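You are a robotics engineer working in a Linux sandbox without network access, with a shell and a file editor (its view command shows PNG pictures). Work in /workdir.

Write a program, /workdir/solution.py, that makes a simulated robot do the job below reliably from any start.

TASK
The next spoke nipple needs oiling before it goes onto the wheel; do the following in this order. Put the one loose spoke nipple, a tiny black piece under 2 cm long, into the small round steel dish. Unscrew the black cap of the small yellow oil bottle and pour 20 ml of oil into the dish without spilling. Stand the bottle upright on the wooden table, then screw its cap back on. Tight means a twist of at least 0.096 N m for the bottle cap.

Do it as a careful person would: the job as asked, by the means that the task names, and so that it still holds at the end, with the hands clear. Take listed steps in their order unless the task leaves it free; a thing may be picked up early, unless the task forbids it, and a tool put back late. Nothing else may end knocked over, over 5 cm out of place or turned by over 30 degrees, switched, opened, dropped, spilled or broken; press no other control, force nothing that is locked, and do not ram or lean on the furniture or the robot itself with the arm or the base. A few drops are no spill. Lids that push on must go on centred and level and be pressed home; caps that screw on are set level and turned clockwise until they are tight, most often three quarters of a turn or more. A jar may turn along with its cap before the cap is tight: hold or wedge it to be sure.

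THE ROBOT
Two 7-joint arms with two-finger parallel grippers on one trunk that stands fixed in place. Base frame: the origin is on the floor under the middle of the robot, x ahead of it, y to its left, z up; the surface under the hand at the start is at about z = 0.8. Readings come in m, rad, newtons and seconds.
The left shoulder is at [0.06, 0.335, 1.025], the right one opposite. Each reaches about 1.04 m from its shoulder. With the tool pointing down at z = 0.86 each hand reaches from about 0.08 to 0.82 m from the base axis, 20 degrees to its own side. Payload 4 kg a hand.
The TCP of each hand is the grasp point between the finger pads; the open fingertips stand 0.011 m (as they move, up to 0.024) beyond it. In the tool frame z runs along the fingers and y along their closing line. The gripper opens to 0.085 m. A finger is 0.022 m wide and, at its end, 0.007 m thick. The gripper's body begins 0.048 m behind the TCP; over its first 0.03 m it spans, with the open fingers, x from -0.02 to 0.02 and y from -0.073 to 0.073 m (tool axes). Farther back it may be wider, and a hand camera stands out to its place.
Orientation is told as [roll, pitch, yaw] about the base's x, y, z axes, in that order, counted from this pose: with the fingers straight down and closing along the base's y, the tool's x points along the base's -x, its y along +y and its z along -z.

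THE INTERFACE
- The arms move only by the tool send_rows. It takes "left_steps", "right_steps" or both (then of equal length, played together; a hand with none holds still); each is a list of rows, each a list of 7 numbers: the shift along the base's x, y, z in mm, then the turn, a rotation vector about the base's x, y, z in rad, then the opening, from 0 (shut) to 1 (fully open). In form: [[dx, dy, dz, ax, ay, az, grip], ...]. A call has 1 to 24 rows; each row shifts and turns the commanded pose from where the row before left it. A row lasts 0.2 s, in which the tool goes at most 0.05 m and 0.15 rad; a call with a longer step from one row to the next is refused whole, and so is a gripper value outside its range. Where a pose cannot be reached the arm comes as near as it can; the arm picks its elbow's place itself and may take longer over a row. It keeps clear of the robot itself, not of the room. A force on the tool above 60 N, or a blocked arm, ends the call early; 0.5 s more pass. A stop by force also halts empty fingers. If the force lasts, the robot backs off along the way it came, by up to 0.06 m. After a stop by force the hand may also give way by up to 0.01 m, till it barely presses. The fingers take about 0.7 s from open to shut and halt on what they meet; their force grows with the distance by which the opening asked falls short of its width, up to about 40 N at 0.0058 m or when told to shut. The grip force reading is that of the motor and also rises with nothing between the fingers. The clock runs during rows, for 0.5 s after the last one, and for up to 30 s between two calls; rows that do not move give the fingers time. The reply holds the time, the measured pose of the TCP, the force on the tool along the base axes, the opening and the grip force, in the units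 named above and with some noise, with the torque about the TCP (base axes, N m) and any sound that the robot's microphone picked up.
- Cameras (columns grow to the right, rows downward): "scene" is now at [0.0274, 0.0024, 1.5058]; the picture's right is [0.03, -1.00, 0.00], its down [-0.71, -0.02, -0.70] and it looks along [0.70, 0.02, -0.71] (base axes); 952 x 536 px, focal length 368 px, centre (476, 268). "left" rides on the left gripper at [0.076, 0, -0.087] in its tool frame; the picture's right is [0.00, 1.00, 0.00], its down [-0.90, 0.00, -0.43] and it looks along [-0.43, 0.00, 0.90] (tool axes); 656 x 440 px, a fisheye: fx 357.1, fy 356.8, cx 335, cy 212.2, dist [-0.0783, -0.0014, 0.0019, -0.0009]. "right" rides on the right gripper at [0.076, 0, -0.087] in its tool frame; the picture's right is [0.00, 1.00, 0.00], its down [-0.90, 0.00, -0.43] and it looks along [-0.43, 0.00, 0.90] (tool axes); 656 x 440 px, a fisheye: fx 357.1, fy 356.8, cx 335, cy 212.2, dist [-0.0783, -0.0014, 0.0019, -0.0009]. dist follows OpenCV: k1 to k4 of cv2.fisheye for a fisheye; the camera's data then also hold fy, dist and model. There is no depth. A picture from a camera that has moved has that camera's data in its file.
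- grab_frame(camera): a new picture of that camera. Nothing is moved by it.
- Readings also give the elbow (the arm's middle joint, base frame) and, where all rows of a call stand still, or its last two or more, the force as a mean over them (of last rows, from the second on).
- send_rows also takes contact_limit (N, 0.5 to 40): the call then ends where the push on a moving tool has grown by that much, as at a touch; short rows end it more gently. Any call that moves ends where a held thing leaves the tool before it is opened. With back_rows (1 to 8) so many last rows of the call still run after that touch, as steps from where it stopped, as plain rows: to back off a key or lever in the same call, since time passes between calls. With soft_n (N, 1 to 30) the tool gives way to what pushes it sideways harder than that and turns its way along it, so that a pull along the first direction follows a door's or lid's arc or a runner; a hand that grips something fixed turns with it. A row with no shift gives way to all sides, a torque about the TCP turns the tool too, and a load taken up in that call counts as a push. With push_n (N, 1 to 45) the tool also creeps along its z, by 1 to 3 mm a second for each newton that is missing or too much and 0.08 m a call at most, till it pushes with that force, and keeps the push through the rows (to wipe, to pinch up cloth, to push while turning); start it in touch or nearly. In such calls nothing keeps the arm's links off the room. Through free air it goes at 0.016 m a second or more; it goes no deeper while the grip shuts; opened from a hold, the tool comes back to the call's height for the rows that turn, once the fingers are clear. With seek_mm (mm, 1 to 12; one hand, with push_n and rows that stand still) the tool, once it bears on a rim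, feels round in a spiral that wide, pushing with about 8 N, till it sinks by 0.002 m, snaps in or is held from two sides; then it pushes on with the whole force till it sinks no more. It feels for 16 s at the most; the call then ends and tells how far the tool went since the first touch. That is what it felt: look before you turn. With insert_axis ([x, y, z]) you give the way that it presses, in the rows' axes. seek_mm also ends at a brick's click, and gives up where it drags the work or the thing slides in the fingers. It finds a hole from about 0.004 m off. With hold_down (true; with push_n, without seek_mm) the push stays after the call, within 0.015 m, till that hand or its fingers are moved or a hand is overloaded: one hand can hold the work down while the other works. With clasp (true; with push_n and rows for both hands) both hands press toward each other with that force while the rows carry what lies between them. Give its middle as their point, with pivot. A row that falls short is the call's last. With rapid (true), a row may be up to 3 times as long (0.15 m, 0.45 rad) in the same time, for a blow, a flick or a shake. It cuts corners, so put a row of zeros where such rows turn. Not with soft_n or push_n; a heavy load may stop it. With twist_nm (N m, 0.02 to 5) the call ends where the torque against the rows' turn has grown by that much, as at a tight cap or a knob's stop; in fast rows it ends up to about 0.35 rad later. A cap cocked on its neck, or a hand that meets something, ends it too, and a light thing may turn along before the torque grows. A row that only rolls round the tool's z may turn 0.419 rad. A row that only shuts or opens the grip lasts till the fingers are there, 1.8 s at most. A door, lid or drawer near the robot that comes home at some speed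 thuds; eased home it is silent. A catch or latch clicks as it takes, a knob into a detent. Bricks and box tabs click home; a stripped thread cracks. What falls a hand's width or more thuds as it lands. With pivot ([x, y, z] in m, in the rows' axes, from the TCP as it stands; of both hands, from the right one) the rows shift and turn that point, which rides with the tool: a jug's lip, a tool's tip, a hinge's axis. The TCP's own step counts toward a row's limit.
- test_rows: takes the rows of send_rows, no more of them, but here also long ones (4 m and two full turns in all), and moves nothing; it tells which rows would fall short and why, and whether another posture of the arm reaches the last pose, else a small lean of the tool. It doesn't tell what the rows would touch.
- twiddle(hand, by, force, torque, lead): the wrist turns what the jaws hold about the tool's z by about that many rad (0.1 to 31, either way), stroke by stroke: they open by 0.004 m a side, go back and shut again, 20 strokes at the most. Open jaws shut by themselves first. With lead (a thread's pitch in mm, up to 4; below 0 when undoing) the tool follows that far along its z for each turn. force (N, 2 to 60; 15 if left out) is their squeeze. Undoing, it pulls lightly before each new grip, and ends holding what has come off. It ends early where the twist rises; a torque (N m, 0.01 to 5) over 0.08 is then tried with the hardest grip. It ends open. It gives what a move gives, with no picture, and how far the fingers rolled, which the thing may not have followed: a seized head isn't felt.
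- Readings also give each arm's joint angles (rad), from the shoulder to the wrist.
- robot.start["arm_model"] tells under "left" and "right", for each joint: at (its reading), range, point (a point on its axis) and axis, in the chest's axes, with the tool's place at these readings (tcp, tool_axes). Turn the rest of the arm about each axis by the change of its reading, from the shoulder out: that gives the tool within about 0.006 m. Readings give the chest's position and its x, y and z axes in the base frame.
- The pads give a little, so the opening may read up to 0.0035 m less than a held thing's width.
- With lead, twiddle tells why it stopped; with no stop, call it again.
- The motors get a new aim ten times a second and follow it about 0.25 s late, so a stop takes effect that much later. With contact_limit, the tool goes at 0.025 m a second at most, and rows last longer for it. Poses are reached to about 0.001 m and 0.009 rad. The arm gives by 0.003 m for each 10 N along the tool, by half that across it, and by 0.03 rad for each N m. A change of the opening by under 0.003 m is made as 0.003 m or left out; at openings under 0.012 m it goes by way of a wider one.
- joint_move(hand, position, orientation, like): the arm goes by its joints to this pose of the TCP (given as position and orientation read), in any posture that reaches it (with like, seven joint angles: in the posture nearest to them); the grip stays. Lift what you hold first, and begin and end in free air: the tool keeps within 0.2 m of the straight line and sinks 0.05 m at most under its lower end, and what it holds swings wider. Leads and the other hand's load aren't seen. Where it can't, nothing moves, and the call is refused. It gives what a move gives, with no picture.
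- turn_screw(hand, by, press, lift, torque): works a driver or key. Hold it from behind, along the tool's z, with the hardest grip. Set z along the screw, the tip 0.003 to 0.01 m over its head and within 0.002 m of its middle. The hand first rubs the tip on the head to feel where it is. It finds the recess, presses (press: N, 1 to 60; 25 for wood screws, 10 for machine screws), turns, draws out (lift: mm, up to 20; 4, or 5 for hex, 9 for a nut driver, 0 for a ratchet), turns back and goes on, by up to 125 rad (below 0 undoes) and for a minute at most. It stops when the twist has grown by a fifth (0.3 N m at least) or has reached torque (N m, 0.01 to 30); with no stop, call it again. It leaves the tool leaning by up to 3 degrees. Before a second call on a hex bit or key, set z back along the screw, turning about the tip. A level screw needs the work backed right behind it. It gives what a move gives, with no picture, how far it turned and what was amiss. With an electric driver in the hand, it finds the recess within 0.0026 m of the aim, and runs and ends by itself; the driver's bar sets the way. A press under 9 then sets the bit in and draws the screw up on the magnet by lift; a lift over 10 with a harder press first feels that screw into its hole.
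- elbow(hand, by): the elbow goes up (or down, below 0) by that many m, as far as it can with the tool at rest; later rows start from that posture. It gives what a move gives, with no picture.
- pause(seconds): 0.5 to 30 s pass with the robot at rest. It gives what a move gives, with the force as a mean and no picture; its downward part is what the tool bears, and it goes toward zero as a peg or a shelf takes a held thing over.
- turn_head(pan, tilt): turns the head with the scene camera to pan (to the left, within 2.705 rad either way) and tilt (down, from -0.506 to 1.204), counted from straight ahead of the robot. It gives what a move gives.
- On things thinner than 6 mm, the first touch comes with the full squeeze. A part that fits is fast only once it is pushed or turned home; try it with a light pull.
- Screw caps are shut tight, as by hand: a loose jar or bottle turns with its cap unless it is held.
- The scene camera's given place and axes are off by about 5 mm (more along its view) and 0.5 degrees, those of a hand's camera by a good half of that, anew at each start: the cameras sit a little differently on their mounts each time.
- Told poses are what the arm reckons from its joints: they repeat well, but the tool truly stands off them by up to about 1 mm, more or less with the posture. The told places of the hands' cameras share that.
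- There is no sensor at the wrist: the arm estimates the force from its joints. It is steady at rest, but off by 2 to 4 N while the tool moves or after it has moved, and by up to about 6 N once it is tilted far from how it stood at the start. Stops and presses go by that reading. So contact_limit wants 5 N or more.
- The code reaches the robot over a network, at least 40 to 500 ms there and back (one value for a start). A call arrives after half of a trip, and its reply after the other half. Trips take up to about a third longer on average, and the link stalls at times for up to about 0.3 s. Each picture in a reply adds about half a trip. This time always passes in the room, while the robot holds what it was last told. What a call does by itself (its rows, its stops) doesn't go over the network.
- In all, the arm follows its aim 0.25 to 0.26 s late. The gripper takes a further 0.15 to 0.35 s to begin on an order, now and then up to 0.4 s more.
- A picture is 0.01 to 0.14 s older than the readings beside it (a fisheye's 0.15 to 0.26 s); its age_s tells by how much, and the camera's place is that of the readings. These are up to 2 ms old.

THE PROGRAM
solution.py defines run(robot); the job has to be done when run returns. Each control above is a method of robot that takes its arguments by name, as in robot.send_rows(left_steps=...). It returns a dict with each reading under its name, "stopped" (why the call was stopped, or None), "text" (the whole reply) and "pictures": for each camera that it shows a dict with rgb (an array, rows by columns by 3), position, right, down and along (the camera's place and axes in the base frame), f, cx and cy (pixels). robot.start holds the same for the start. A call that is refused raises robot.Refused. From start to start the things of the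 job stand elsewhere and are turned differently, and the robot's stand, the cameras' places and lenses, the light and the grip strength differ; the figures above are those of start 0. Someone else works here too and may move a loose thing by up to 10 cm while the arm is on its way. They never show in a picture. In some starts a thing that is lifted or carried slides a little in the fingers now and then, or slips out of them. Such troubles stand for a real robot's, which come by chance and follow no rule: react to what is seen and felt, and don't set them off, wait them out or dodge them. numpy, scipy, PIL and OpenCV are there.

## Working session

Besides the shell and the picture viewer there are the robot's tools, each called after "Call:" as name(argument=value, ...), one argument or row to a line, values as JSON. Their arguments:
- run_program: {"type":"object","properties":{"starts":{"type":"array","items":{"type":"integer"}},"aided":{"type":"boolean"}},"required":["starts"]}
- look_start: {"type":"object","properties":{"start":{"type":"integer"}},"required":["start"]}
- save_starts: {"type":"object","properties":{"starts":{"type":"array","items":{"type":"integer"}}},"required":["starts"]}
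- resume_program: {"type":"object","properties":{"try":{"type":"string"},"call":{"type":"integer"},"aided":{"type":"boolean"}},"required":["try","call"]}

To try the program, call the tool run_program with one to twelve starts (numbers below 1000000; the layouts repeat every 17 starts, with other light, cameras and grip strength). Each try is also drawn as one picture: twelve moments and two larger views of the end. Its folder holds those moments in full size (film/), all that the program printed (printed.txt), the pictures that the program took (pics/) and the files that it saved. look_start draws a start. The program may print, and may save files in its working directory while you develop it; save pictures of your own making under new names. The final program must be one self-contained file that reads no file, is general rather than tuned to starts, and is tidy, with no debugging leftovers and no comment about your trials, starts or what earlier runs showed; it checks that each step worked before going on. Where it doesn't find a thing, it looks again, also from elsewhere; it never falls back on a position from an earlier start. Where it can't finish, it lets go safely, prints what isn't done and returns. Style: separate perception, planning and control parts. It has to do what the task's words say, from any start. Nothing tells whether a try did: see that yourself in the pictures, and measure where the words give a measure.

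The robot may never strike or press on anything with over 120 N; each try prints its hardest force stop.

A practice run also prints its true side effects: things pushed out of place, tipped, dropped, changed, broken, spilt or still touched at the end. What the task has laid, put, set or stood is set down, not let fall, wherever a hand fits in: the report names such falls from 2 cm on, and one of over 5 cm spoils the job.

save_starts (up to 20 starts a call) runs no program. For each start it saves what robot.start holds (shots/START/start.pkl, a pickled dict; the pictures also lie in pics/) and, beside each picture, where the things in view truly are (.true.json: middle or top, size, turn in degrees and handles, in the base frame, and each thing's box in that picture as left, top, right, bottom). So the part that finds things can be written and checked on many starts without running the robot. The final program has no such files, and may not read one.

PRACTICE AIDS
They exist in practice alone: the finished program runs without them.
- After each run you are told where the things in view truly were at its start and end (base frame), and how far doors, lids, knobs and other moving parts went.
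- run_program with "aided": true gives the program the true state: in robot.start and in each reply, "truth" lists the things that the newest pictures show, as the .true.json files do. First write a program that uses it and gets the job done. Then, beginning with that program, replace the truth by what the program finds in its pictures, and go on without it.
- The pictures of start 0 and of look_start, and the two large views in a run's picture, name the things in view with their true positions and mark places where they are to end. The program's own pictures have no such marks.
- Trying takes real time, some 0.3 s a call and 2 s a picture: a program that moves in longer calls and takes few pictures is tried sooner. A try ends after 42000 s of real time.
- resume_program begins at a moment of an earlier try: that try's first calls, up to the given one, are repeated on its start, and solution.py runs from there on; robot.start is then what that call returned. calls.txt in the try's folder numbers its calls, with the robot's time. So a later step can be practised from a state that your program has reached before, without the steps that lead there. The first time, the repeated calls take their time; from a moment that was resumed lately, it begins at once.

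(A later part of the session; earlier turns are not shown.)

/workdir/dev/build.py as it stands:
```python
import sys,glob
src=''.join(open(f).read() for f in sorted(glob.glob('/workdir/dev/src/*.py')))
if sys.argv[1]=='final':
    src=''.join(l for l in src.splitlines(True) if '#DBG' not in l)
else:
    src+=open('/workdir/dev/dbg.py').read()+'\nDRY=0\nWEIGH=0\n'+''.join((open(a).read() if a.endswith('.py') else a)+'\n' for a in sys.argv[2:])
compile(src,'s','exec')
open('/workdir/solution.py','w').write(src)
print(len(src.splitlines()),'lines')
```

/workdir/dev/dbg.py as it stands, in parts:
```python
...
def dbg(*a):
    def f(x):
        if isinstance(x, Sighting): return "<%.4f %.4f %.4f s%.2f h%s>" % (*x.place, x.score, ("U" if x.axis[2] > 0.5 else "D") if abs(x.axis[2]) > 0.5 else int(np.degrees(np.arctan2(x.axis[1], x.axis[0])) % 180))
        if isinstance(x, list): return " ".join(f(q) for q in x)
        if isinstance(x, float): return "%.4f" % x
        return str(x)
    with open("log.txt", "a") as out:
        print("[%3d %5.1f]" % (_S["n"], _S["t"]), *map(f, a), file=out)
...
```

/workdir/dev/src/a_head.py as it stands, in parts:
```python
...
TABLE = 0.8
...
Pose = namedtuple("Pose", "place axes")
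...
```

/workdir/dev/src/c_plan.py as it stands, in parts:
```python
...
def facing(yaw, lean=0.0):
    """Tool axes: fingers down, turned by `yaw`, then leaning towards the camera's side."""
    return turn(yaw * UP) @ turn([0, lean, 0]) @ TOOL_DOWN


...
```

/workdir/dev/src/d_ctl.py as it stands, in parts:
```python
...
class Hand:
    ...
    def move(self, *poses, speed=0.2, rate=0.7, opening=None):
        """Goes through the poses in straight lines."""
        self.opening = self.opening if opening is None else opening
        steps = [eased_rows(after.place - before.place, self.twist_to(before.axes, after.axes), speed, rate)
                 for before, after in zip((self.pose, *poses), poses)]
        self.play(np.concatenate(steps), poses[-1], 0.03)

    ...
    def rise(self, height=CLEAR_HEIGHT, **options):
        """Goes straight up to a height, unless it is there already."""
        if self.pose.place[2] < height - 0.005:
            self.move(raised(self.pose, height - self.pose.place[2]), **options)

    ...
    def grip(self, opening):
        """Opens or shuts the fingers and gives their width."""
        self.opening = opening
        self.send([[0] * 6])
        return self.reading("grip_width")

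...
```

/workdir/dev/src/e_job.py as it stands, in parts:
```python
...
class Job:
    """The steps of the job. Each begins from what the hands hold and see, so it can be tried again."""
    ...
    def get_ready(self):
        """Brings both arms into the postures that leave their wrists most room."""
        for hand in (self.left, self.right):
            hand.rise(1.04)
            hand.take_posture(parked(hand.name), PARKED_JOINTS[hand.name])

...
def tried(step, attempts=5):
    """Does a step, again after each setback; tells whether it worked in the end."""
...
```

View /workdir/runs/021_start40/pics/000_scene.png

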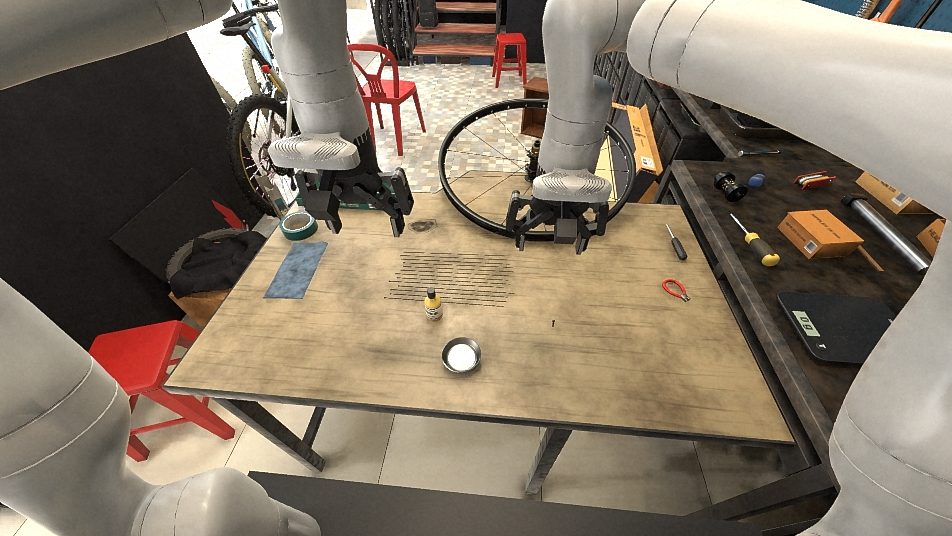

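```bash
cd /workdir/dev; cat > x2.py <<'E'
def run(robot):
    job = Job(robot); job.get_ready()
    tried(job.put_nipple_in_dish); tried(job.unscrew_cap); r = job.right
    for k, (x, y, h, yaw, lean) in enumerate([(0.48, -0.15, 0.07, -1.0, 1.1), (0.42, -0.2, 0.12, -1.5, 0.9)]):
        r.rise(); r.move(Pose(np.array([x, y, TABLE + 0.16]), facing(yaw, lean)), Pose(np.array([x, y, TABLE + h]), facing(yaw, lean)))
        r.grip(0.3)
        dbg("DROPPED")
        if k < 1 and not tried(job.fetch_cap, 2): return
    tried(job.screw_cap_on); tried(job.clear_hands)
E
python3 build.py dev x2.py
```

```text
1595 lines
```

Call:
run_program(
  starts=[40,47,31],
  aided=true,
)

```text
start 40: the program ran to its end; ended at 445 s after 207 calls; force stops 0; side effects: none; picture: runs/022_start40/film.png
truly, at the start (base frame, m): nipple dish middle [0.4, 0.081, 0.811], turned -90.0 degrees; oil bottle middle [0.507, 0.158, 0.846], turned -105.0 degrees; lacing table top [0.64, 0.07, 0.8], turned -90.0 degrees; bottle cap middle [0.507, 0.158, 0.888], turned -105.0 degrees; spoke middle [0.562, 0.134, 0.802], turned 4.0 degrees; spoke middle [0.589, 0.118, 0.802], turned 4.0 degrees; spoke middle [0.548, 0.144, 0.802], turned 176.0 degrees; spoke middle [0.576, 0.135, 0.802], turned 177.0 degrees; spoke middle [0.617, 0.129, 0.802], turned 4.0 degrees; spoke middle [0.604, 0.147, 0.802], turned 5.0 degrees; spoke middle [0.631, 0.136, 0.802], turned 177.0 degrees; spoke middle [0.645, 0.128, 0.802], turned 177.0 degrees; spoke middle [0.66, 0.122, 0.802], turned 178.0 degrees; spoke middle [0.674, 0.124, 0.802], turned 178.0 degrees; spoke middle [0.686, 0.133, 0.802], turned 178.0 degrees; spoke middle [0.701, 0.139, 0.802], turned 5.0 degrees
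truly, at the end (base frame, m): spoke nipple middle [0.399, 0.082, 0.81], turned -83.0 degrees; nipple dish middle [0.4, 0.081, 0.811], turned -90.0 degrees; oil bottle middle [0.512, 0.0, 0.846], turned -104.0 degrees; lacing table top [0.64, 0.07, 0.8], turned -90.0 degrees; bottle cap middle [0.512, 0.0, 0.889], turned -8.0 degrees; spoke middle [0.562, 0.134, 0.802], turned 4.0 degrees; spoke middle [0.548, 0.144, 0.802], turned 176.0 degrees; spoke middle [0.589, 0.118, 0.802], turned 4.0 degrees; spoke middle [0.576, 0.135, 0.802], turned 177.0 degrees; spoke middle [0.604, 0.147, 0.802], turned 5.0 degrees; spoke middle [0.617, 0.129, 0.802], turned 4.0 degrees; spoke middle [0.631, 0.136, 0.802], turned 177.0 degrees; spoke middle [0.645, 0.128, 0.802], turned 177.0 degrees; spoke middle [0.66, 0.122, 0.802], turned 178.0 degrees; spoke middle [0.674, 0.124, 0.802], turned 178.0 degrees; spoke middle [0.686, 0.133, 0.802], turned 178.0 degrees
truly, parts that move: kitchen scale tare button slides from 0 (shut) to 2 (open) mm: -0 at the start, -0 to -0 on the way, -0 at the end
Setback: the right hand was stopped in row 5 (right hand): the held thing left the tool; the commanded pose is now the measured one.

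start 47: the program ran to its end; ended at 376 s after 181 calls; force stops 0; side effects: none; picture: runs/022_start47/film.png
truly, at the start (base frame, m): spoke nipple middle [0.507, -0.121, 0.803], turned -91.0 degrees; nipple dish middle [0.407, 0.104, 0.811], turned 100.0 degrees; oil bottle middle [0.366, 0.286, 0.846], turned 70.0 degrees; lacing table top [0.64, 0.07, 0.8], turned -90.0 degrees; bottle cap middle [0.366, 0.286, 0.888], turned 70.0 degrees; spoke middle [0.548, 0.144, 0.802], turned 176.0 degrees; spoke middle [0.562, 0.134, 0.802], turned 4.0 degrees; spoke middle [0.576, 0.135, 0.802], turned 177.0 degrees; spoke middle [0.589, 0.118, 0.802], turned 4.0 degrees; shop rag middle [0.625, 0.552, 0.801], its own corners [[0.521, 0.594, 0.801], [0.522, 0.594, 0.803], [0.721, 0.603, 0.802], [0.72, 0.605, 0.801]], 52% lying open; spoke middle [0.604, 0.147, 0.802], turned 5.0 degrees; spoke middle [0.617, 0.129, 0.802], turned 4.0 degrees; spoke middle [0.631, 0.136, 0.802], turned 177.0 degrees; spoke middle [0.645, 0.128, 0.802], turned 177.0 degrees; spoke middle [0.66, 0.122, 0.802], turned 178.0 degrees; spoke middle [0.674, 0.124, 0.802], turned 178.0 degrees
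truly, at the end (base frame, m): spoke nipple middle [0.405, 0.104, 0.81], turned -85.0 degrees; nipple dish middle [0.407, 0.104, 0.811], turned 100.0 degrees; oil bottle middle [0.332, 0.211, 0.846], turned 68.0 degrees; lacing table top [0.64, 0.07, 0.8], turned -90.0 degrees; bottle cap middle [0.332, 0.211, 0.889], turned 94.0 degrees; spoke middle [0.548, 0.144, 0.802], turned 176.0 degrees; spoke middle [0.562, 0.134, 0.802], turned 4.0 degrees; spoke middle [0.576, 0.135, 0.802], turned 177.0 degrees; spoke middle [0.604, 0.147, 0.802], turned 5.0 degrees; spoke middle [0.589, 0.118, 0.802], turned 4.0 degrees; spoke middle [0.617, 0.129, 0.802], turned 4.0 degrees; kitchen scale tare button middle [0.445, -0.624, 0.879], slid to -0.0 (shut 0.0, open 0.002); spoke middle [0.631, 0.136, 0.802], turned 177.0 degrees; spoke key middle [0.633, -0.432, 0.804], turned 30.0 degrees; spoke middle [0.645, 0.128, 0.802], turned 177.0 degrees; spoke middle [0.66, 0.122, 0.802], turned 178.0 degrees
truly, parts that move: kitchen scale tare button slides from 0 (shut) to 2 (open) mm: -0 at the start, -0 to -0 on the way, -0 at the end

start 31: the program ran to its end; ended at 306 s after 151 calls; force stops 0; side effects: none; picture: runs/022_start31/film.png
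truly, at the start (base frame, m): spoke nipple middle [0.507, -0.221, 0.803], turned -91.0 degrees; nipple dish middle [0.374, -0.002, 0.811], turned 47.0 degrees; oil bottle middle [0.338, 0.25, 0.846], turned -88.0 degrees; lacing table top [0.64, -0.03, 0.8], turned -90.0 degrees; bottle cap middle [0.338, 0.25, 0.888], turned -88.0 degrees; shop rag middle [0.625, 0.452, 0.801], its own corners [[0.521, 0.494, 0.801], [0.522, 0.494, 0.803], [0.721, 0.503, 0.802], [0.72, 0.505, 0.801]], 52% lying open; rim tape middle [0.78, 0.51, 0.816], turned -90.0 degrees; spoke middle [0.548, 0.044, 0.802], turned 176.0 degrees; spoke middle [0.562, 0.034, 0.802], turned 4.0 degrees; spoke middle [0.576, 0.035, 0.802], turned 177.0 degrees; spoke middle [0.589, 0.018, 0.802], turned 4.0 degrees; spoke middle [0.604, 0.047, 0.802], turned 5.0 degrees; spoke middle [0.631, 0.036, 0.802], turned 177.0 degrees; spoke middle [0.617, 0.029, 0.802], turned 4.0 degrees
truly, at the end (base frame, m): spoke nipple middle [0.373, -0.002, 0.81], turned -85.0 degrees; nipple dish middle [0.374, -0.002, 0.811], turned 47.0 degrees; oil bottle middle [0.36, 0.198, 0.846], turned -87.0 degrees; lacing table top [0.64, -0.03, 0.8], turned -90.0 degrees; bottle cap middle [0.36, 0.198, 0.889], turned -51.0 degrees; spoke middle [0.548, 0.044, 0.802], turned 176.0 degrees; spoke middle [0.562, 0.034, 0.802], turned 4.0 degrees; spoke middle [0.576, 0.035, 0.802], turned 177.0 degrees; shop rag middle [0.625, 0.452, 0.801], its own corners [[0.521, 0.494, 0.801], [0.522, 0.494, 0.803], [0.721, 0.503, 0.802], [0.72, 0.505, 0.801]], 52% lying open; spoke middle [0.604, 0.047, 0.802], turned 5.0 degrees; spoke middle [0.589, 0.018, 0.802], turned 4.0 degrees; spoke middle [0.617, 0.029, 0.802],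 turned 4.0 degrees; spoke middle [0.631, 0.036, 0.802], turned 177.0 degrees; spoke key middle [0.633, -0.532, 0.804], turned 30.0 degrees; spoke middle [0.645, 0.028, 0.802], turned 177.0 degrees; spoke middle [0.66, 0.022, 0.802], turned 178.0 degrees
truly, parts that move: kitchen scale tare button slides from 0 (shut) to 2 (open) mm: -0 at the start, -0 to -0 on the way, -0 at the end
```

```bash
cd /workdir; for d in runs/022*; do echo $d; sed -n '/DROPPED/,$p' $d/log.txt | grep -v -E "out of reach|^\s*$" | cut -c1-190 | grep -v -E "twiddle|held bottle|close on" | head -42; done
```

```text
runs/022_start31
[ 55 125.2] DROPPED
[ 55 125.2] STEP fetch_cap
[ 61 136.7] capfits [1.     0.5833 0.7667 0.3833 0.6167 0.55   0.6667 0.7   ]
[ 61 136.7] capfits [0.3667 0.2917 0.4333 0.2667 0.45   0.4167 0.3333 0.35  ]
[ 61 136.7] capfits [0.3333 0.1667 0.4    0.35   0.4    0.4167 0.4167 0.25  ]
[ 61 136.7] heights 0.93 0.74 0.72
[ 61 136.7] sight cap <0.5167 -0.2078 0.8076 s1.00 hU> <0.5853 -0.2590 0.8078 s0.41 h57> T [0.518, -0.206, 0.808] tilt 0 z [0.8, 0.816]
[ 63 139.4] capfits [0.9333 0.5833 0.5667 0.5667 0.35   0.3667 0.4    0.5333]
[ 63 139.4] capfits [0.2667 0.2222 0.3    0.2    0.2833 0.35   0.3    0.1333]
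[ 63 139.4] capfits [0.5333 0.4444 0.4    0.2    0.45   0.4333 0.2833 0.4167]
[ 63 139.4] heights 0.97 0.8 0.68
[ 63 139.4] confirm cap <0.5177 -0.2060 0.8081 s0.93 hU> <0.5549 -0.2487 0.8083 s0.46 hU> T [0.518, -0.206, 0.808] tilt 0 z [0.8, 0.816]
[ 68 146.4] send_rows right [ 0.5166 -0.2054  0.8231] w 0.0356 q7 2.7960 stopped in row 7 (right hand): TOUCH
[ 74 157.6] send_rows right [ 0.4197 -0.2002  0.919 ] w 0.0253 q7 2.5600 heard: thud
[ 74 157.6] DROPPED
[ 74 157.6] STEP screw_cap_on
[ 77 162.0] capfits [0.6333 0.9167 0.4667 0.55   0.4833 0.4333 0.45   0.4667]
[ 77 162.0] capfits [0.6333 0.9167 0.4667 0.55   0.5    0.4333 0.45   0.4833]
[ 77 162.0] capfits [0.3667 0.3056 0.4333 0.2667 0.4333 0.4167 0.3333 0.3333]
[ 77 162.0] capfits [0.3333 0.2083 0.4167 0.3    0.3    0.45   0.35   0.1333]
[ 77 162.0] heights 0.93 0.93 0.74 0.69
[ 77 162.0] sight cap <0.4278 -0.2918 0.8078 s0.92 hD> <0.4278 -0.2918 0.8077 s0.92 hD> T [0.427, -0.291, 0.808] tilt 180 z [0.8, 0.816]
[ 79 165.0] capfits [0.7667 1.     0.45   0.3333 0.35   0.3667 0.4333 0.3833]
[ 79 165.0] capfits [0.5333 0.4444 0.4    0.2333 0.4333 0.4167 0.2833 0.4167]
[ 79 165.0] capfits [0.2667 0.2222 0.3167 0.25   0.3    0.4    0.25   0.2333]
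[ 79 165.0] heights 0.95 0.81 0.8
[ 79 165.0] confirm cap <0.4280 -0.2924 0.8076 s1.00 hD> <0.4639 -0.3333 0.8084 s0.53 hU> T [0.427, -0.291, 0.808] tilt 180 z [0.8, 0.816]
[ 84 171.9] send_rows right [ 0.423  -0.2917  0.8232] w 0.0356 q7 2.7800 stopped in row 6 (right hand): TOUCH
[ 91 185.5] send_rows right [ 0.4506 -0.2138  0.8233] w 0.0172 q7 2.7770 stopped in row 8 (right hand): TOUCH
[ 95 192.1] capfits [0.45   0.4167 0.5    0.4333 0.8    0.8167 0.8167 0.4833]
[ 95 192.1] capfits [0.3667 0.25   0.4167 0.2667 0.4333 0.4    0.3333 0.3833]
[ 95 192.1] capfits [0.2833 0.2361 0.3667 0.3167 0.4    0.3833 0.2667 0.1167]
[ 95 192.1] heights 0.94 0.73 0.67
[ 95 192.1] sight cap <0.4496 -0.2102 0.8079 s0.82 h89> <0.5545 -0.3074 0.8079 s0.40 h56> T [0.45, -0.21, 0.809] tilt 90 z [0.797, 0.821]
[ 97 194.6] capfits [0.3    0.2778 0.3333 0.2333 0.75   0.8333 0.85   0.2   ]
[ 97 194.6] capfits [0.5333 0.4444 0.4167 0.1833 0.4333 0.4667 0.3167 0.45  ]
[ 97 194.6] capfits [0.2333 0.1944 0.3167 0.2    0.2667 0.4333 0.3    0.2667]
[ 97 194.6] heights 0.94 0.8 0.79
[ 97 194.6] confirm cap <0.4503 -0.2099 0.8077 s0.85 h91> <0.4859 -0.2517 0.8084 s0.53 hU> T [0.45, -0.21, 0.809] tilt 90 z [0.797, 0.821]
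[100 202.4] send_rows right [ 0.4508 -0.2052  0.823 ] w 0.0361 q7 1.3960 stopped in row 8 (right hand): TOUCH
[107 215.0] send_rows right [ 0.4493 -0.214   0.8218] w 0.0176 q7 2.8990 stopped in row 9 (right hand): TOUCH
[111 221.6] capfits [1.     0.5833 0.65   0.55   0.5    0.5167 0.5    0.65  ]
runs/022_start40
[ 58 131.9] DROPPED
[ 58 131.9] STEP fetch_cap
[ 64 144.5] capfits [0.6333 0.9444 0.3833 0.4167 0.4333 0.4667 0.4167 0.3333]
[ 64 144.5] capfits [0.3833 0.3194 0.4167 0.4167 0.4    0.3833 0.2833 0.3667]
[ 64 144.5] capfits [0.2833 0.2222 0.4    0.3333 0.2667 0.35   0.3833 0.25  ]
[ 64 144.5] heights 0.93 0.73 0.71
[ 64 144.5] sight cap <0.4815 -0.1546 0.8079 s0.94 hD> <0.5802 -0.2650 0.8081 s0.38 h179> T [0.483, -0.154, 0.808] tilt 180 z [0.8, 0.816]
[ 66 147.7] capfits [0.6    0.8333 0.3167 0.3833 0.3    0.3667 0.2833 0.3333]
[ 66 147.7] capfits [0.35   0.2917 0.3667 0.1667 0.4167 0.4333 0.1833 0.3833]
[ 66 147.7] capfits [0.2333 0.1806 0.3333 0.3167 0.2333 0.35   0.2833 0.1667]
[ 66 147.7] heights 0.96 0.81 0.78
[ 66 147.7] confirm cap <0.4820 -0.1544 0.8078 s0.83 hD> <0.5136 -0.1936 0.8082 s0.43 h75> T [0.483, -0.154, 0.808] tilt 180 z [0.8, 0.816]
[ 69 154.5] send_rows right [ 0.4766 -0.1539  0.8225] w 0.0356 q7 2.7280 stopped in row 8 (right hand): TOUCH
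[ 76 169.4] send_rows right [ 0.4505 -0.2127  0.8242] w 0.0172 q7 2.9200 stopped in row 8 (right hand): TOUCH
[ 80 176.9] capfits [0.4833 0.3333 0.5    0.4667 0.9167 0.9167 0.95   0.4333]
[ 80 176.9] capfits [0.4    0.3194 0.3833 0.4333 0.4167 0.35   0.3167 0.3667]
[ 80 176.9] capfits [0.3    0.1944 0.4    0.2667 0.2167 0.3333 0.3    0.2167]
[ 80 176.9] heights 0.94 0.73 0.72
[ 80 176.9] sight cap <0.4533 -0.2081 0.8080 s0.95 h90> <0.5480 -0.3115 0.8079 s0.39 h49> T [0.455, -0.208, 0.809] tilt 90 z [0.797, 0.82]
[ 82 180.1] capfits [0.3    0.2778 0.35   0.2    0.3167 0.8333 0.8167 0.2167]
[ 82 180.1] capfits [0.3333 0.2778 0.3833 0.2167 0.4167 0.4    0.25   0.4   ]
[ 82 180.1] capfits [0.35   0.3056 0.1833 0.3333 0.25   0.25   0.25   0.15  ]
[ 82 180.1] heights 0.93 0.78 0.75
[ 82 180.1] confirm cap <0.4539 -0.2081 0.8078 s0.83 h92> <0.4859 -0.2495 0.8081 s0.41 h60> T [0.455, -0.208, 0.809] tilt 90 z [0.797, 0.82]
[ 87 191.0] send_rows right [ 0.4546 -0.2035  0.8228] w 0.0360 q7 1.6140 stopped in row 7 (right hand): TOUCH
[ 94 204.9] send_rows right [ 0.4491 -0.2134  0.8224] w 0.0172 q7 2.9850 stopped in row 8 (right hand): TOUCH
[ 98 212.4] capfits [1.     0.5833 0.6167 0.5833 0.55   0.45   0.5333 0.6833]
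[ 98 212.4] capfits [1.     0.5833 0.6167 0.5833 0.5333 0.4833 0.5333 0.6833]
[ 98 212.4] capfits [0.3333 0.1944 0.4167 0.3167 0.2833 0.35   0.3    0.1667]
[ 98 212.4] capfits [0.4    0.3333 0.4333 0.2    0.4667 0.3667 0.35   0.4   ]
[ 98 212.4] heights 0.91 0.91 0.77 0.74
[ 98 212.4] sight cap <0.4476 -0.2099 0.8081 s1.00 hU> <0.4477 -0.2099 0.8080 s1.00 hU> T [0.449, -0.21, 0.808] tilt 0 z [0.8, 0.816]
[100 215.8] capfits [1.     0.5833 0.6667 0.5667 0.3667 0.3    0.4    0.55  ]
[100 215.8] capfits [0.35   0.2917 0.4    0.2167 0.4    0.4167 0.2167 0.4   ]
[100 215.8] capfits [0.35   0.2917 0.4    0.2333 0.3833 0.4167 0.2    0.4167]
[100 215.8] capfits [0.35   0.3056 0.25   0.3167 0.25   0.35   0.2667 0.1667]
[100 215.8] heights 0.99 0.81 0.81 0.77
[100 215.8] confirm cap <0.4477 -0.2098 0.8081 s1.00 hU> <0.4802 -0.2506 0.8081 s0.42 h75> T [0.449, -0.21, 0.808] tilt 0 z [0.8, 0.816]
[103 222.5] send_rows right [ 0.4479 -0.2094  0.8227] w 0.0364 q7 2.7580 stopped in row 7 (right hand): TOUCH
[109 235.1] send_rows right [ 0.4206 -0.2005  0.9192] w 0.0256 q7 2.5800 heard: thud
[109 235.1] DROPPED
[109 235.1] STEP screw_cap_on
runs/022_start47
[ 56 130.4] DROPPED
[ 56 130.4] STEP fetch_cap
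[ 62 141.9] capfits [0.65   0.9583 0.4833 0.4667 0.5333 0.3667 0.5    0.5   ]
[ 62 141.9] capfits [0.3667 0.3056 0.4333 0.3833 0.3833 0.3667 0.3333 0.3667]
[ 62 141.9] capfits [0.3333 0.1944 0.4167 0.3167 0.2167 0.4    0.3    0.1667]
[ 62 141.9] heights 0.93 0.72 0.43
[ 62 141.9] sight cap <0.5272 -0.2104 0.8076 s0.96 hD> <0.5791 -0.2643 0.8079 s0.39 h179> T [0.527, -0.21, 0.808] tilt 180 z [0.8, 0.816]
[ 64 144.9] capfits [0.7    0.9444 0.4    0.3833 0.2833 0.4    0.3833 0.3667]
[ 64 144.9] capfits [0.5333 0.4722 0.4    0.2333 0.4333 0.4833 0.2833 0.4167]
[ 64 144.9] capfits [0.35   0.2917 0.2667 0.3167 0.2333 0.3    0.3    0.1833]
[ 64 144.9] heights 0.94 0.58 0.52
[ 64 144.9] confirm cap <0.5269 -0.2098 0.8078 s0.94 hD> <0.5622 -0.2519 0.8084 s0.39 hU> T [0.527, -0.21, 0.808] tilt 180 z [0.8, 0.816]
[ 69 152.2] send_rows right [ 0.5222 -0.209   0.8232] w 0.0356 q7 2.7960 stopped in row 7 (right hand): TOUCH
[ 76 166.1] send_rows right [ 0.451  -0.2154  0.8234] w 0.0176 q7 2.8680 stopped in row 8 (right hand): TOUCH
[ 80 172.9] capfits [0.6333 0.4861 0.5    0.4833 0.2833 0.8667 0.8667 0.5167]
[ 80 172.9] capfits [0.3833 0.3194 0.4167 0.4    0.4    0.3667 0.3167 0.3667]
[ 80 172.9] capfits [0.3333 0.2778 0.1833 0.3167 0.2167 0.3167 0.25   0.1167]
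[ 80 172.9] heights 0.9 0.74 0.61
[ 80 172.9] sight cap <0.4499 -0.2096 0.8079 s0.87 h89> <0.5477 -0.3135 0.8080 s0.39 h0> T [0.449, -0.209, 0.809] tilt 90 z [0.798, 0.819]
[ 82 175.6] capfits [0.2833 0.3472 0.35   0.2333 0.8167 0.8167 0.5833 0.2333]
[ 82 175.6] capfits [0.5333 0.4722 0.4167 0.2167 0.4333 0.4    0.15   0.4333]
[ 82 175.6] heights 0.99 0.67
[ 82 175.6] confirm cap <0.4502 -0.2097 0.8078 s0.82 h88> <0.4859 -0.2530 0.8080 s0.45 hU> T [0.449, -0.209, 0.809] tilt 90 z [0.798, 0.819]
[ 86 184.3] send_rows right [ 0.4511 -0.2051  0.8234] w 0.0360 q7 1.4400 stopped in row 7 (right hand): TOUCH
[ 93 197.1] send_rows right [ 0.4506 -0.2141  0.8224] w 0.0176 q7 2.9460 stopped in row 8 (right hand): TOUCH
[ 97 203.9] capfits [1.     0.5833 0.6667 0.55   0.55   0.45   0.5333 0.6667]
[ 97 203.9] capfits [0.4167 0.3333 0.4167 0.45   0.45   0.3667 0.3167 0.3833]
[ 97 203.9] capfits [0.3333 0.2778 0.1667 0.3167 0.1167 0.3167 0.2333 0.1   ]
[ 97 203.9] heights 0.93 0.74 0.68
[ 97 203.9] sight cap <0.4505 -0.2099 0.8079 s1.00 hU> <0.5494 -0.3124 0.8078 s0.42 h50> T [0.451, -0.209, 0.808] tilt 0 z [0.8, 0.816]
[ 99 207.1] capfits [1.     0.5833 0.6667 0.5833 0.4333 0.2833 0.4167 0.5833]
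[ 99 207.1] capfits [0.5333 0.4722 0.4167 0.2167 0.3667 0.35   0.2333 0.4   ]
[ 99 207.1] capfits [0.35   0.2917 0.2667 0.3333 0.15   0.25   0.25   0.1333]
[ 99 207.1] capfits [0.35   0.2917 0.2667 0.3333 0.1333 0.2667 0.25   0.2   ]
[ 99 207.1] heights 0.97 0.72 0.45 0.45
[ 99 207.1] confirm cap <0.4508 -0.2096 0.8080 s1.00 hU> <0.4854 -0.2524 0.8078 s0.48 hU> T [0.451, -0.209, 0.808] tilt 0 z [0.8, 0.816]
[103 213.7] send_rows right [ 0.4507 -0.2099  0.8231] w 0.0360 q7 2.7770 stopped in row 7 (right hand): TOUCH
[109 225.2] send_rows right [ 0.4198 -0.2     0.9195] w 0.0256 q7 2.5870 heard: thud
[109 225.2] DROPPED
[109 225.2] STEP screw_cap_on
[112 229.8] capfits [0.6667 0.9306 0.35   0.5    0.55   0.5333 0.5    0.55  ]
[112 229.8] capfits [0.35   0.2917 0.4333 0.3167 0.45   0.3667 0.3333 0.3833]
```

View /workdir/runs/022_start40/film.png

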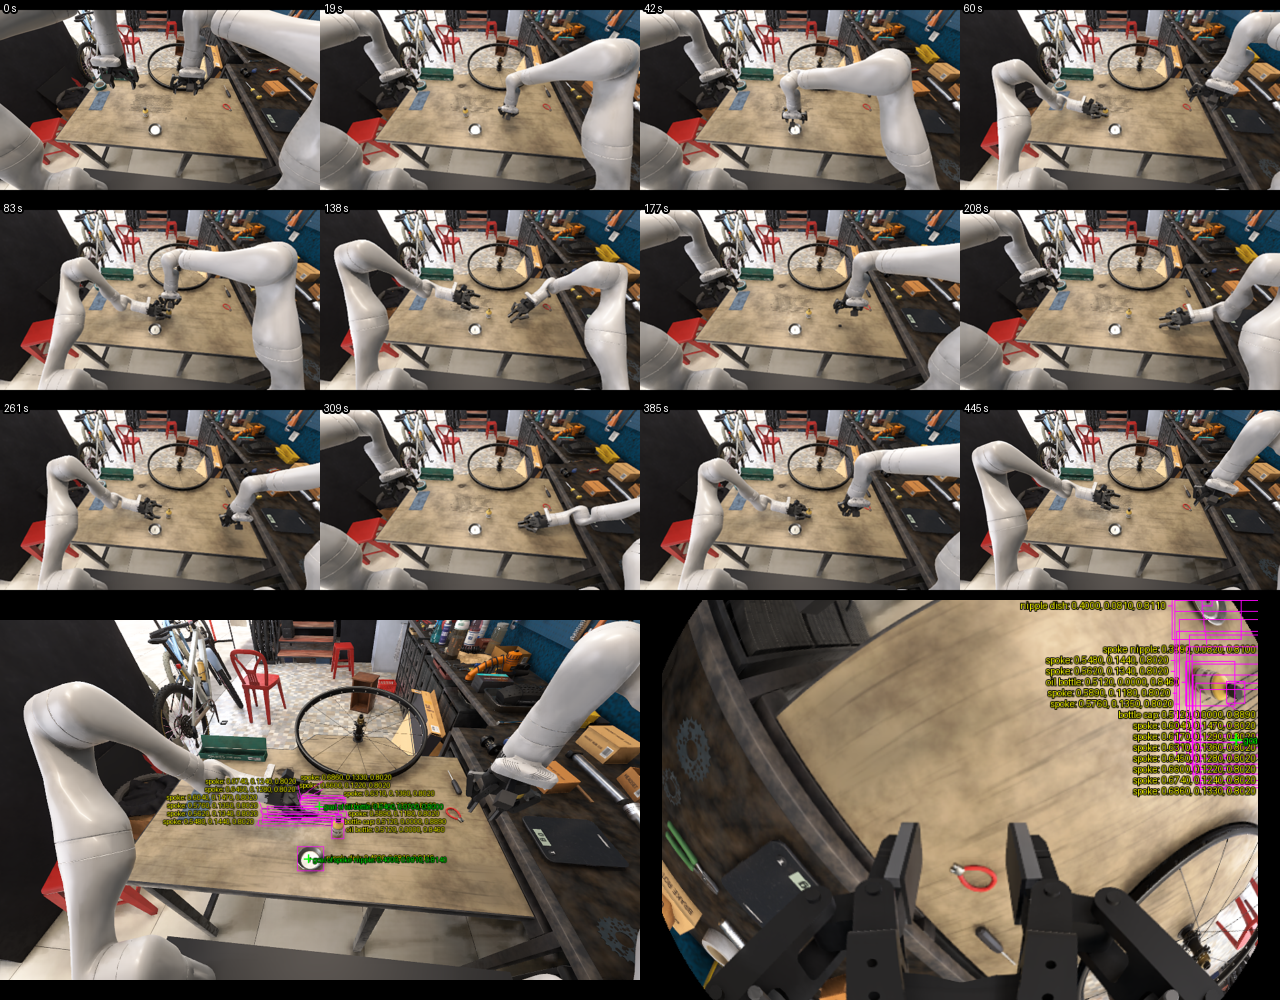

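```bash
cd /workdir/dev; sed -i '/dbg("capfits"/d; /dbg("heights"/d' src/b_see.py; rm -rf src_v2; cp -r src src_v2; python3 build.py dev; cat chk.py
```

```text
1583 lines
import sys,glob,re,numpy as np
for r in sorted(glob.glob('/workdir/runs/%s*'%sys.argv[1])):
    log=open(r+'/log.txt').read(); o=[r.split('/')[-1]]
    for th in ('nipple','dish','bottle'):
        T=[np.array(eval(x)) for x in re.findall(r'(?:sight|confirm) %s.*T (\[[^]]*\])'%th,log)]
        d=[np.linalg.norm((a-b)[:2]) for a,b in zip(T,T[1:])]
        if d and max(d)>0.004: o.append('%s MOVED %.0f'%(th,max(d)*1000))
    o.append('cap z '+' '.join(re.findall(r'held cap \[ *\S+ +\S+ +(\d+\.\d)',log)))
    o.append('bot '+' '.join('%.0f,%.0f'%(float(a),float(b)) for a,b in re.findall(r'held bottle \[ *(\S+) +\S+ +([\d.-]+)',log)))
    o.append('sunk '+' '.join('%.0f'%(1000*float(x)) for x in re.findall(r'(?:sunk|sought) (\S+)',log)))
    o.append('tw '+' '.join('%.1f'%float(x) for x in re.findall(r'rolled: (\S+)',log)))
    o.append('proud '+' '.join('%.1f'%(1000*float(x)) for x in re.findall(r'proud (\S+)',log)))
    o+=['oil '+' '.join('%.0f:%s/%s'%(float(a),b,c) for a,b,c in re.findall(r'rest (\S+) oil (\S+) (\S+)',log))] if ' rest ' in log else []
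    o.append('n %d'%len(re.findall(r'sight ',log))); o.append('reach %d'%log.count('out of reach'))
    o+=re.findall(r'SETBACK.*',log)[:3]
    print(' | '.join(o))
```

Call:
run_program(
  starts=[53,56,58,59,62,4],
  aided=true,
)

```text
start 53: the program ran to its end; ended at 289 s after 169 calls; force stops 0; side effects: nipple dish was pushed out of place; picture: runs/023_start53/film.png
truly, at the start (base frame, m): nipple dish middle [0.424, -0.035, 0.811], turned -44.0 degrees; oil bottle middle [0.534, 0.206, 0.846], turned -78.0 degrees; lacing table top [0.69, 0.02, 0.8], turned -90.0 degrees; bottle cap middle [0.534, 0.206, 0.888], turned -78.0 degrees; spoke middle [0.598, 0.094, 0.802], turned 176.0 degrees; spoke middle [0.612, 0.084, 0.802], turned 4.0 degrees; spoke middle [0.626, 0.085, 0.802], turned 177.0 degrees; spoke middle [0.639, 0.068, 0.802], turned 4.0 degrees; spoke middle [0.654, 0.097, 0.802], turned 5.0 degrees; spoke middle [0.667, 0.079, 0.802], turned 4.0 degrees; spoke middle [0.681, 0.086, 0.802], turned 177.0 degrees; spoke middle [0.695, 0.078, 0.802], turned 177.0 degrees; spoke middle [0.71, 0.072, 0.802], turned 178.0 degrees; spoke middle [0.724, 0.074, 0.802], turned 178.0 degrees
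truly, at the end (base frame, m): nipple dish middle [0.467, -0.034, 0.811], turned -4.0 degrees; oil bottle middle [0.482, 0.11, 0.846], turned -75.0 degrees; lacing table top [0.69, 0.02, 0.8], turned -90.0 degrees; bottle cap middle [0.482, 0.11, 0.888], turned 12.0 degrees; spoke middle [0.598, 0.094, 0.802], turned 176.0 degrees; spoke middle [0.612, 0.084, 0.802], turned 4.0 degrees; spoke middle [0.626, 0.085, 0.802], turned 177.0 degrees; spoke middle [0.654, 0.097, 0.802], turned 5.0 degrees; spoke middle [0.639, 0.068, 0.802], turned 4.0 degrees; spoke middle [0.667, 0.079, 0.802], turned 4.0 degrees; spoke middle [0.681, 0.086, 0.802], turned 177.0 degrees; spoke middle [0.695, 0.078, 0.802], turned 177.0 degrees; spoke middle [0.71, 0.072, 0.802], turned 178.0 degrees; spoke middle [0.724, 0.074, 0.802], turned 178.0 degrees; spoke middle [0.736, 0.082, 0.802], turned 178.0 degrees; spoke middle [0.751, 0.089, 0.802], turned 5.0 degrees
truly, parts that move: kitchen scale tare button slides from 0 (shut) to 2 (open) mm: -0 at the start, -0 to -0 on the way, -0 at the end
Setback: the left hand was stopped in row 4 (left hand): the held thing left the tool; the commanded pose is now the measured one.
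Done, with about 20 ml of oil in the dish.

start 56: the program ran to its end; ended at 323 s after 163 calls; force stops 0; side effects: none; picture: runs/023_start56/film.png
truly, at the start (base frame, m): spoke nipple middle [0.557, -0.221, 0.803], turned -91.0 degrees; nipple dish middle [0.407, -0.072, 0.811], turned -97.0 degrees; oil bottle middle [0.521, 0.261, 0.846], turned -54.0 degrees; lacing table top [0.69, -0.03, 0.8], turned -90.0 degrees; bottle cap middle [0.521, 0.261, 0.888], turned -54.0 degrees; spoke middle [0.598, 0.044, 0.802], turned 176.0 degrees; spoke middle [0.612, 0.034, 0.802], turned 4.0 degrees; spoke middle [0.626, 0.035, 0.802], turned 177.0 degrees; spoke middle [0.654, 0.047, 0.802], turned 5.0 degrees; spoke middle [0.639, 0.018, 0.802], turned 4.0 degrees; spoke middle [0.667, 0.029, 0.802], turned 4.0 degrees; shop rag middle [0.675, 0.452, 0.801], its own corners [[0.571, 0.494, 0.801], [0.572, 0.494, 0.803], [0.771, 0.503, 0.802], [0.77, 0.505, 0.801]], 52% lying open; spoke middle [0.681, 0.036, 0.802], turned 177.0 degrees; spoke middle [0.695, 0.028, 0.802], turned 177.0 degrees; spoke middle [0.71, 0.022, 0.802], turned 178.0 degrees; spoke middle [0.724, 0.024, 0.802], turned 178.0 degrees
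truly, at the end (base frame, m): nipple dish middle [0.407, -0.072, 0.811], turned -97.0 degrees; oil bottle middle [0.45, 0.141, 0.846], turned -65.0 degrees; lacing table top [0.69, -0.03, 0.8], turned -90.0 degrees; bottle cap middle [0.45, 0.141, 0.888], turned 36.0 degrees; spoke middle [0.598, 0.044, 0.802], turned 176.0 degrees; spoke middle [0.612, 0.034, 0.802], turned 4.0 degrees; spoke middle [0.626, 0.035, 0.802], turned 177.0 degrees; spoke middle [0.654, 0.047, 0.802], turned 5.0 degrees; spoke middle [0.639, 0.018, 0.802], turned 4.0 degrees; spoke middle [0.667, 0.029, 0.802], turned 4.0 degrees; spoke middle [0.681, 0.036, 0.802], turned 177.0 degrees; spoke middle [0.695, 0.028, 0.802], turned 177.0 degrees; spoke middle [0.71, 0.022, 0.802], turned 178.0 degrees; shop rag middle [0.675, 0.452, 0.801], its own corners [[0.571, 0.494, 0.801], [0.572, 0.494, 0.803], [0.771, 0.503, 0.802], [0.77, 0.505, 0.801]], 52% lying open; spoke middle [0.724, 0.024, 0.802], turned 178.0 degrees; spoke middle [0.736, 0.032, 0.802], turned 178.0 degrees
truly, parts that move: kitchen scale tare button slides from 0 (shut) to 2 (open) mm: -0 at the start, -0 to -0 on the way, -0 at the end
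Setback: the left hand was stopped in row 9 (left hand): the held thing left the tool; the commanded pose is now the measured one.
Done, with about 20 ml of oil in the dish.

start 58: the program ran to its end; ended at 290 s after 153 calls; force stops 0; side effects: none; picture: runs/023_start58/film.png
truly, at the start (base frame, m): nipple dish middle [0.412, -0.12, 0.811], turned -83.0 degrees; oil bottle middle [0.504, 0.184, 0.846], turned 22.0 degrees; lacing table top [0.69, 0.07, 0.8], turned -90.0 degrees; bottle cap middle [0.504, 0.184, 0.888], turned 22.0 degrees; spoke middle [0.598, 0.144, 0.802], turned 176.0 degrees; spoke middle [0.612, 0.134, 0.802], turned 4.0 degrees; spoke middle [0.626, 0.135, 0.802], turned 177.0 degrees; spoke middle [0.639, 0.118, 0.802], turned 4.0 degrees; spoke middle [0.654, 0.147, 0.802], turned 5.0 degrees; spoke middle [0.667, 0.129, 0.802], turned 4.0 degrees; spoke middle [0.681, 0.136, 0.802], turned 177.0 degrees; spoke middle [0.695, 0.128, 0.802], turned 177.0 degrees; spoke middle [0.71, 0.122, 0.802], turned 178.0 degrees; spoke middle [0.724, 0.124, 0.802], turned 178.0 degrees; spoke middle [0.736, 0.132, 0.802], turned 178.0 degrees; spoke middle [0.751, 0.139, 0.802], turned 5.0 degrees
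truly, at the end (base frame, m): nipple dish middle [0.412, -0.12, 0.811], turned -83.0 degrees; oil bottle middle [0.47, 0.128, 0.846], turned 15.0 degrees; lacing table top [0.69, 0.07, 0.8], turned -90.0 degrees; bottle cap middle [0.47, 0.128, 0.889], turned 111.0 degrees; spoke middle [0.598, 0.144, 0.802], turned 176.0 degrees; spoke middle [0.612, 0.134, 0.802], turned 4.0 degrees; spoke middle [0.626, 0.135, 0.802], turned 177.0 degrees; spoke middle [0.639, 0.118, 0.802], turned 4.0 degrees; spoke middle [0.654, 0.147, 0.802], turned 5.0 degrees; spoke middle [0.667, 0.129, 0.802], turned 4.0 degrees; spoke middle [0.681, 0.136, 0.802], turned 177.0 degrees; spoke middle [0.695, 0.128, 0.802], turned 177.0 degrees; spoke middle [0.71, 0.122, 0.802], turned 178.0 degrees; spoke middle [0.724, 0.124, 0.802], turned 178.0 degrees; spoke middle [0.736, 0.132, 0.802], turned 178.0 degrees; spoke middle [0.751, 0.139, 0.802], turned 5.0 degrees
truly, parts that move: kitchen scale tare button slides from 0 (shut) to 2 (open) mm: -0 at the start, -0 to -0 on the way, -0 at the end
Setback: the bottle is not between the fingers.
Done, with about 20 ml of oil in the dish.

start 59: the program ran to its end; ended at 384 s after 176 calls; force stops 0; side effects: none; picture: runs/023_start59/film.png
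truly, at the start (base frame, m): nipple dish middle [0.596, -0.093, 0.811], turned 17.0 degrees; oil bottle middle [0.343, 0.121, 0.846], turned 97.0 degrees; lacing table top [0.64, 0.07, 0.8], turned -90.0 degrees; bottle cap middle [0.343, 0.121, 0.888], turned 97.0 degrees; spoke middle [0.548, 0.144, 0.802], turned 176.0 degrees; spoke middle [0.562, 0.134, 0.802], turned 4.0 degrees; spoke middle [0.576, 0.135, 0.802], turned 177.0 degrees; spoke middle [0.589, 0.118, 0.802], turned 4.0 degrees; spoke middle [0.604, 0.147, 0.802], turned 5.0 degrees; spoke middle [0.617, 0.129, 0.802], turned 4.0 degrees; spoke middle [0.631, 0.136, 0.802], turned 177.0 degrees; spoke middle [0.645, 0.128, 0.802], turned 177.0 degrees
truly, at the end (base frame, m): nipple dish middle [0.596, -0.093, 0.811], turned 17.0 degrees; oil bottle middle [0.345, 0.121, 0.846], turned 96.0 degrees; lacing table top [0.64, 0.07, 0.8], turned -90.0 degrees; bottle cap middle [0.345, 0.121, 0.889], turned 102.0 degrees; spoke middle [0.548, 0.144, 0.802], turned 176.0 degrees; spoke middle [0.562, 0.134, 0.802], turned 4.0 degrees; spoke middle [0.576, 0.135, 0.802], turned 177.0 degrees; spoke middle [0.589, 0.118, 0.802], turned 4.0 degrees; spoke middle [0.604, 0.147, 0.802], turned 5.0 degrees; spoke middle [0.617, 0.129, 0.802], turned 4.0 degrees; spoke middle [0.631, 0.136, 0.802], turned 177.0 degrees; spoke middle [0.645, 0.128, 0.802], turned 177.0 degrees; spoke middle [0.66, 0.122, 0.802], turned 178.0 degrees; kitchen scale tare button middle [0.445, -0.624, 0.879], slid to -0.0 (shut 0.0, open 0.002); spoke middle [0.674, 0.124, 0.802], turned 178.0 degrees; spoke key middle [0.633, -0.432, 0.804], turned 30.0 degrees
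truly, parts that move: kitchen scale tare button slides from 0 (shut) to 2 (open) mm: -0 at the start, -0 to -0 on the way, -0 at the end
Setback: the cap has slid in the fingers.
Done, with about 20 ml of oil in the dish.

start 62: the program ran to its end; ended at 291 s after 165 calls; force stops 0; side effects: none; picture: runs/023_start62/film.png
truly, at the start (base frame, m): nipple dish middle [0.356, -0.244, 0.811], turned -33.0 degrees; oil bottle middle [0.456, 0.216, 0.846], turned 169.0 degrees; lacing table top [0.64, 0.02, 0.8], turned -90.0 degrees; bottle cap middle [0.456, 0.216, 0.888], turned 169.0 degrees; spoke middle [0.562, 0.084, 0.802], turned 4.0 degrees; spoke middle [0.589, 0.068, 0.802], turned 4.0 degrees; spoke middle [0.548, 0.094, 0.802], turned 176.0 degrees; spoke middle [0.576, 0.085, 0.802], turned 177.0 degrees; spoke middle [0.617, 0.079, 0.802], turned 4.0 degrees; spoke middle [0.604, 0.097, 0.802], turned 5.0 degrees; spoke middle [0.631, 0.086, 0.802], turned 177.0 degrees; spoke middle [0.645, 0.078, 0.802], turned 177.0 degrees; spoke middle [0.66, 0.072, 0.802], turned 178.0 degrees
truly, at the end (base frame, m): nipple dish middle [0.356, -0.244, 0.811], turned -33.0 degrees; oil bottle middle [0.43, 0.15, 0.846], turned 165.0 degrees; lacing table top [0.64, 0.02, 0.8], turned -90.0 degrees; bottle cap middle [0.43, 0.15, 0.889], turned -105.0 degrees; spoke middle [0.548, 0.094, 0.802], turned 176.0 degrees; spoke middle [0.562, 0.084, 0.802], turned 4.0 degrees; spoke middle [0.576, 0.085, 0.802], turned 177.0 degrees; spoke middle [0.604, 0.097, 0.802], turned 5.0 degrees; spoke middle [0.589, 0.068, 0.802], turned 4.0 degrees; spoke middle [0.617, 0.079, 0.802], turned 4.0 degrees; spoke middle [0.631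, 0.086, 0.802], turned 177.0 degrees; spoke middle [0.645, 0.078, 0.802], turned 177.0 degrees; spoke middle [0.66, 0.072, 0.802], turned 178.0 degrees; spoke middle [0.674, 0.074, 0.802], turned 178.0 degrees; spoke middle [0.686, 0.083, 0.802], turned 178.0 degrees; spoke middle [0.701, 0.089, 0.802], turned 5.0 degrees
truly, parts that move: kitchen scale tare button slides from 0 (shut) to 2 (open) mm: -0 at the start, -0 to -0 on the way, -0 at the end
Setback: the left hand was stopped in row 4 (left hand): the held thing left the tool; the commanded pose is now the measured one.
Done, with about 20 ml of oil in the dish.

start 4: the program ran to its end; ended at 268 s after 137 calls; force stops 0; side effects: none; picture: runs/023_start4/film.png
truly, at the start (base frame, m): nipple dish middle [0.514, 0.13, 0.811], turned 29.0 degrees; oil bottle middle [0.373, 0.054, 0.846], turned 134.0 degrees; lacing table top [0.69, 0.02, 0.8], turned -90.0 degrees; bottle cap middle [0.373, 0.054, 0.888], turned 134.0 degrees; spoke middle [0.598, 0.094, 0.802], turned 176.0 degrees; spoke middle [0.612, 0.084, 0.802], turned 4.0 degrees; spoke middle [0.626, 0.085, 0.802], turned 177.0 degrees
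truly, at the end (base frame, m): spoke nipple middle [0.511, 0.13, 0.81], turned -83.0 degrees; nipple dish middle [0.514, 0.13, 0.811], turned 29.0 degrees; oil bottle middle [0.371, 0.054, 0.846], turned 131.0 degrees; lacing table top [0.69, 0.02, 0.8], turned -90.0 degrees; bottle cap middle [0.371, 0.054, 0.889], turned -137.0 degrees; spoke middle [0.598, 0.094, 0.802], turned 176.0 degrees; spoke middle [0.612, 0.084, 0.802], turned 4.0 degrees; spoke middle [0.626, 0.085, 0.802], turned 177.0 degrees; spoke middle [0.639, 0.068, 0.802], turned 4.0 degrees; spoke middle [0.654, 0.097, 0.802], turned 5.0 degrees; spoke middle [0.667, 0.079, 0.802], turned 4.0 degrees; spoke middle [0.681, 0.086, 0.802], turned 177.0 degrees; spoke middle [0.695, 0.078, 0.802], turned 177.0 degrees; spoke middle [0.71, 0.072, 0.802], turned 178.0 degrees; spoke middle [0.724, 0.074, 0.802], turned 178.0 degrees; spoke middle [0.736, 0.082, 0.802], turned 178.0 degrees
truly, parts that move: kitchen scale tare button slides from 0 (shut) to 2 (open) mm: -0 at the start, -0 to -0 on the way, -0 at the end
Done, with about 20 ml of oil in the dish.
```

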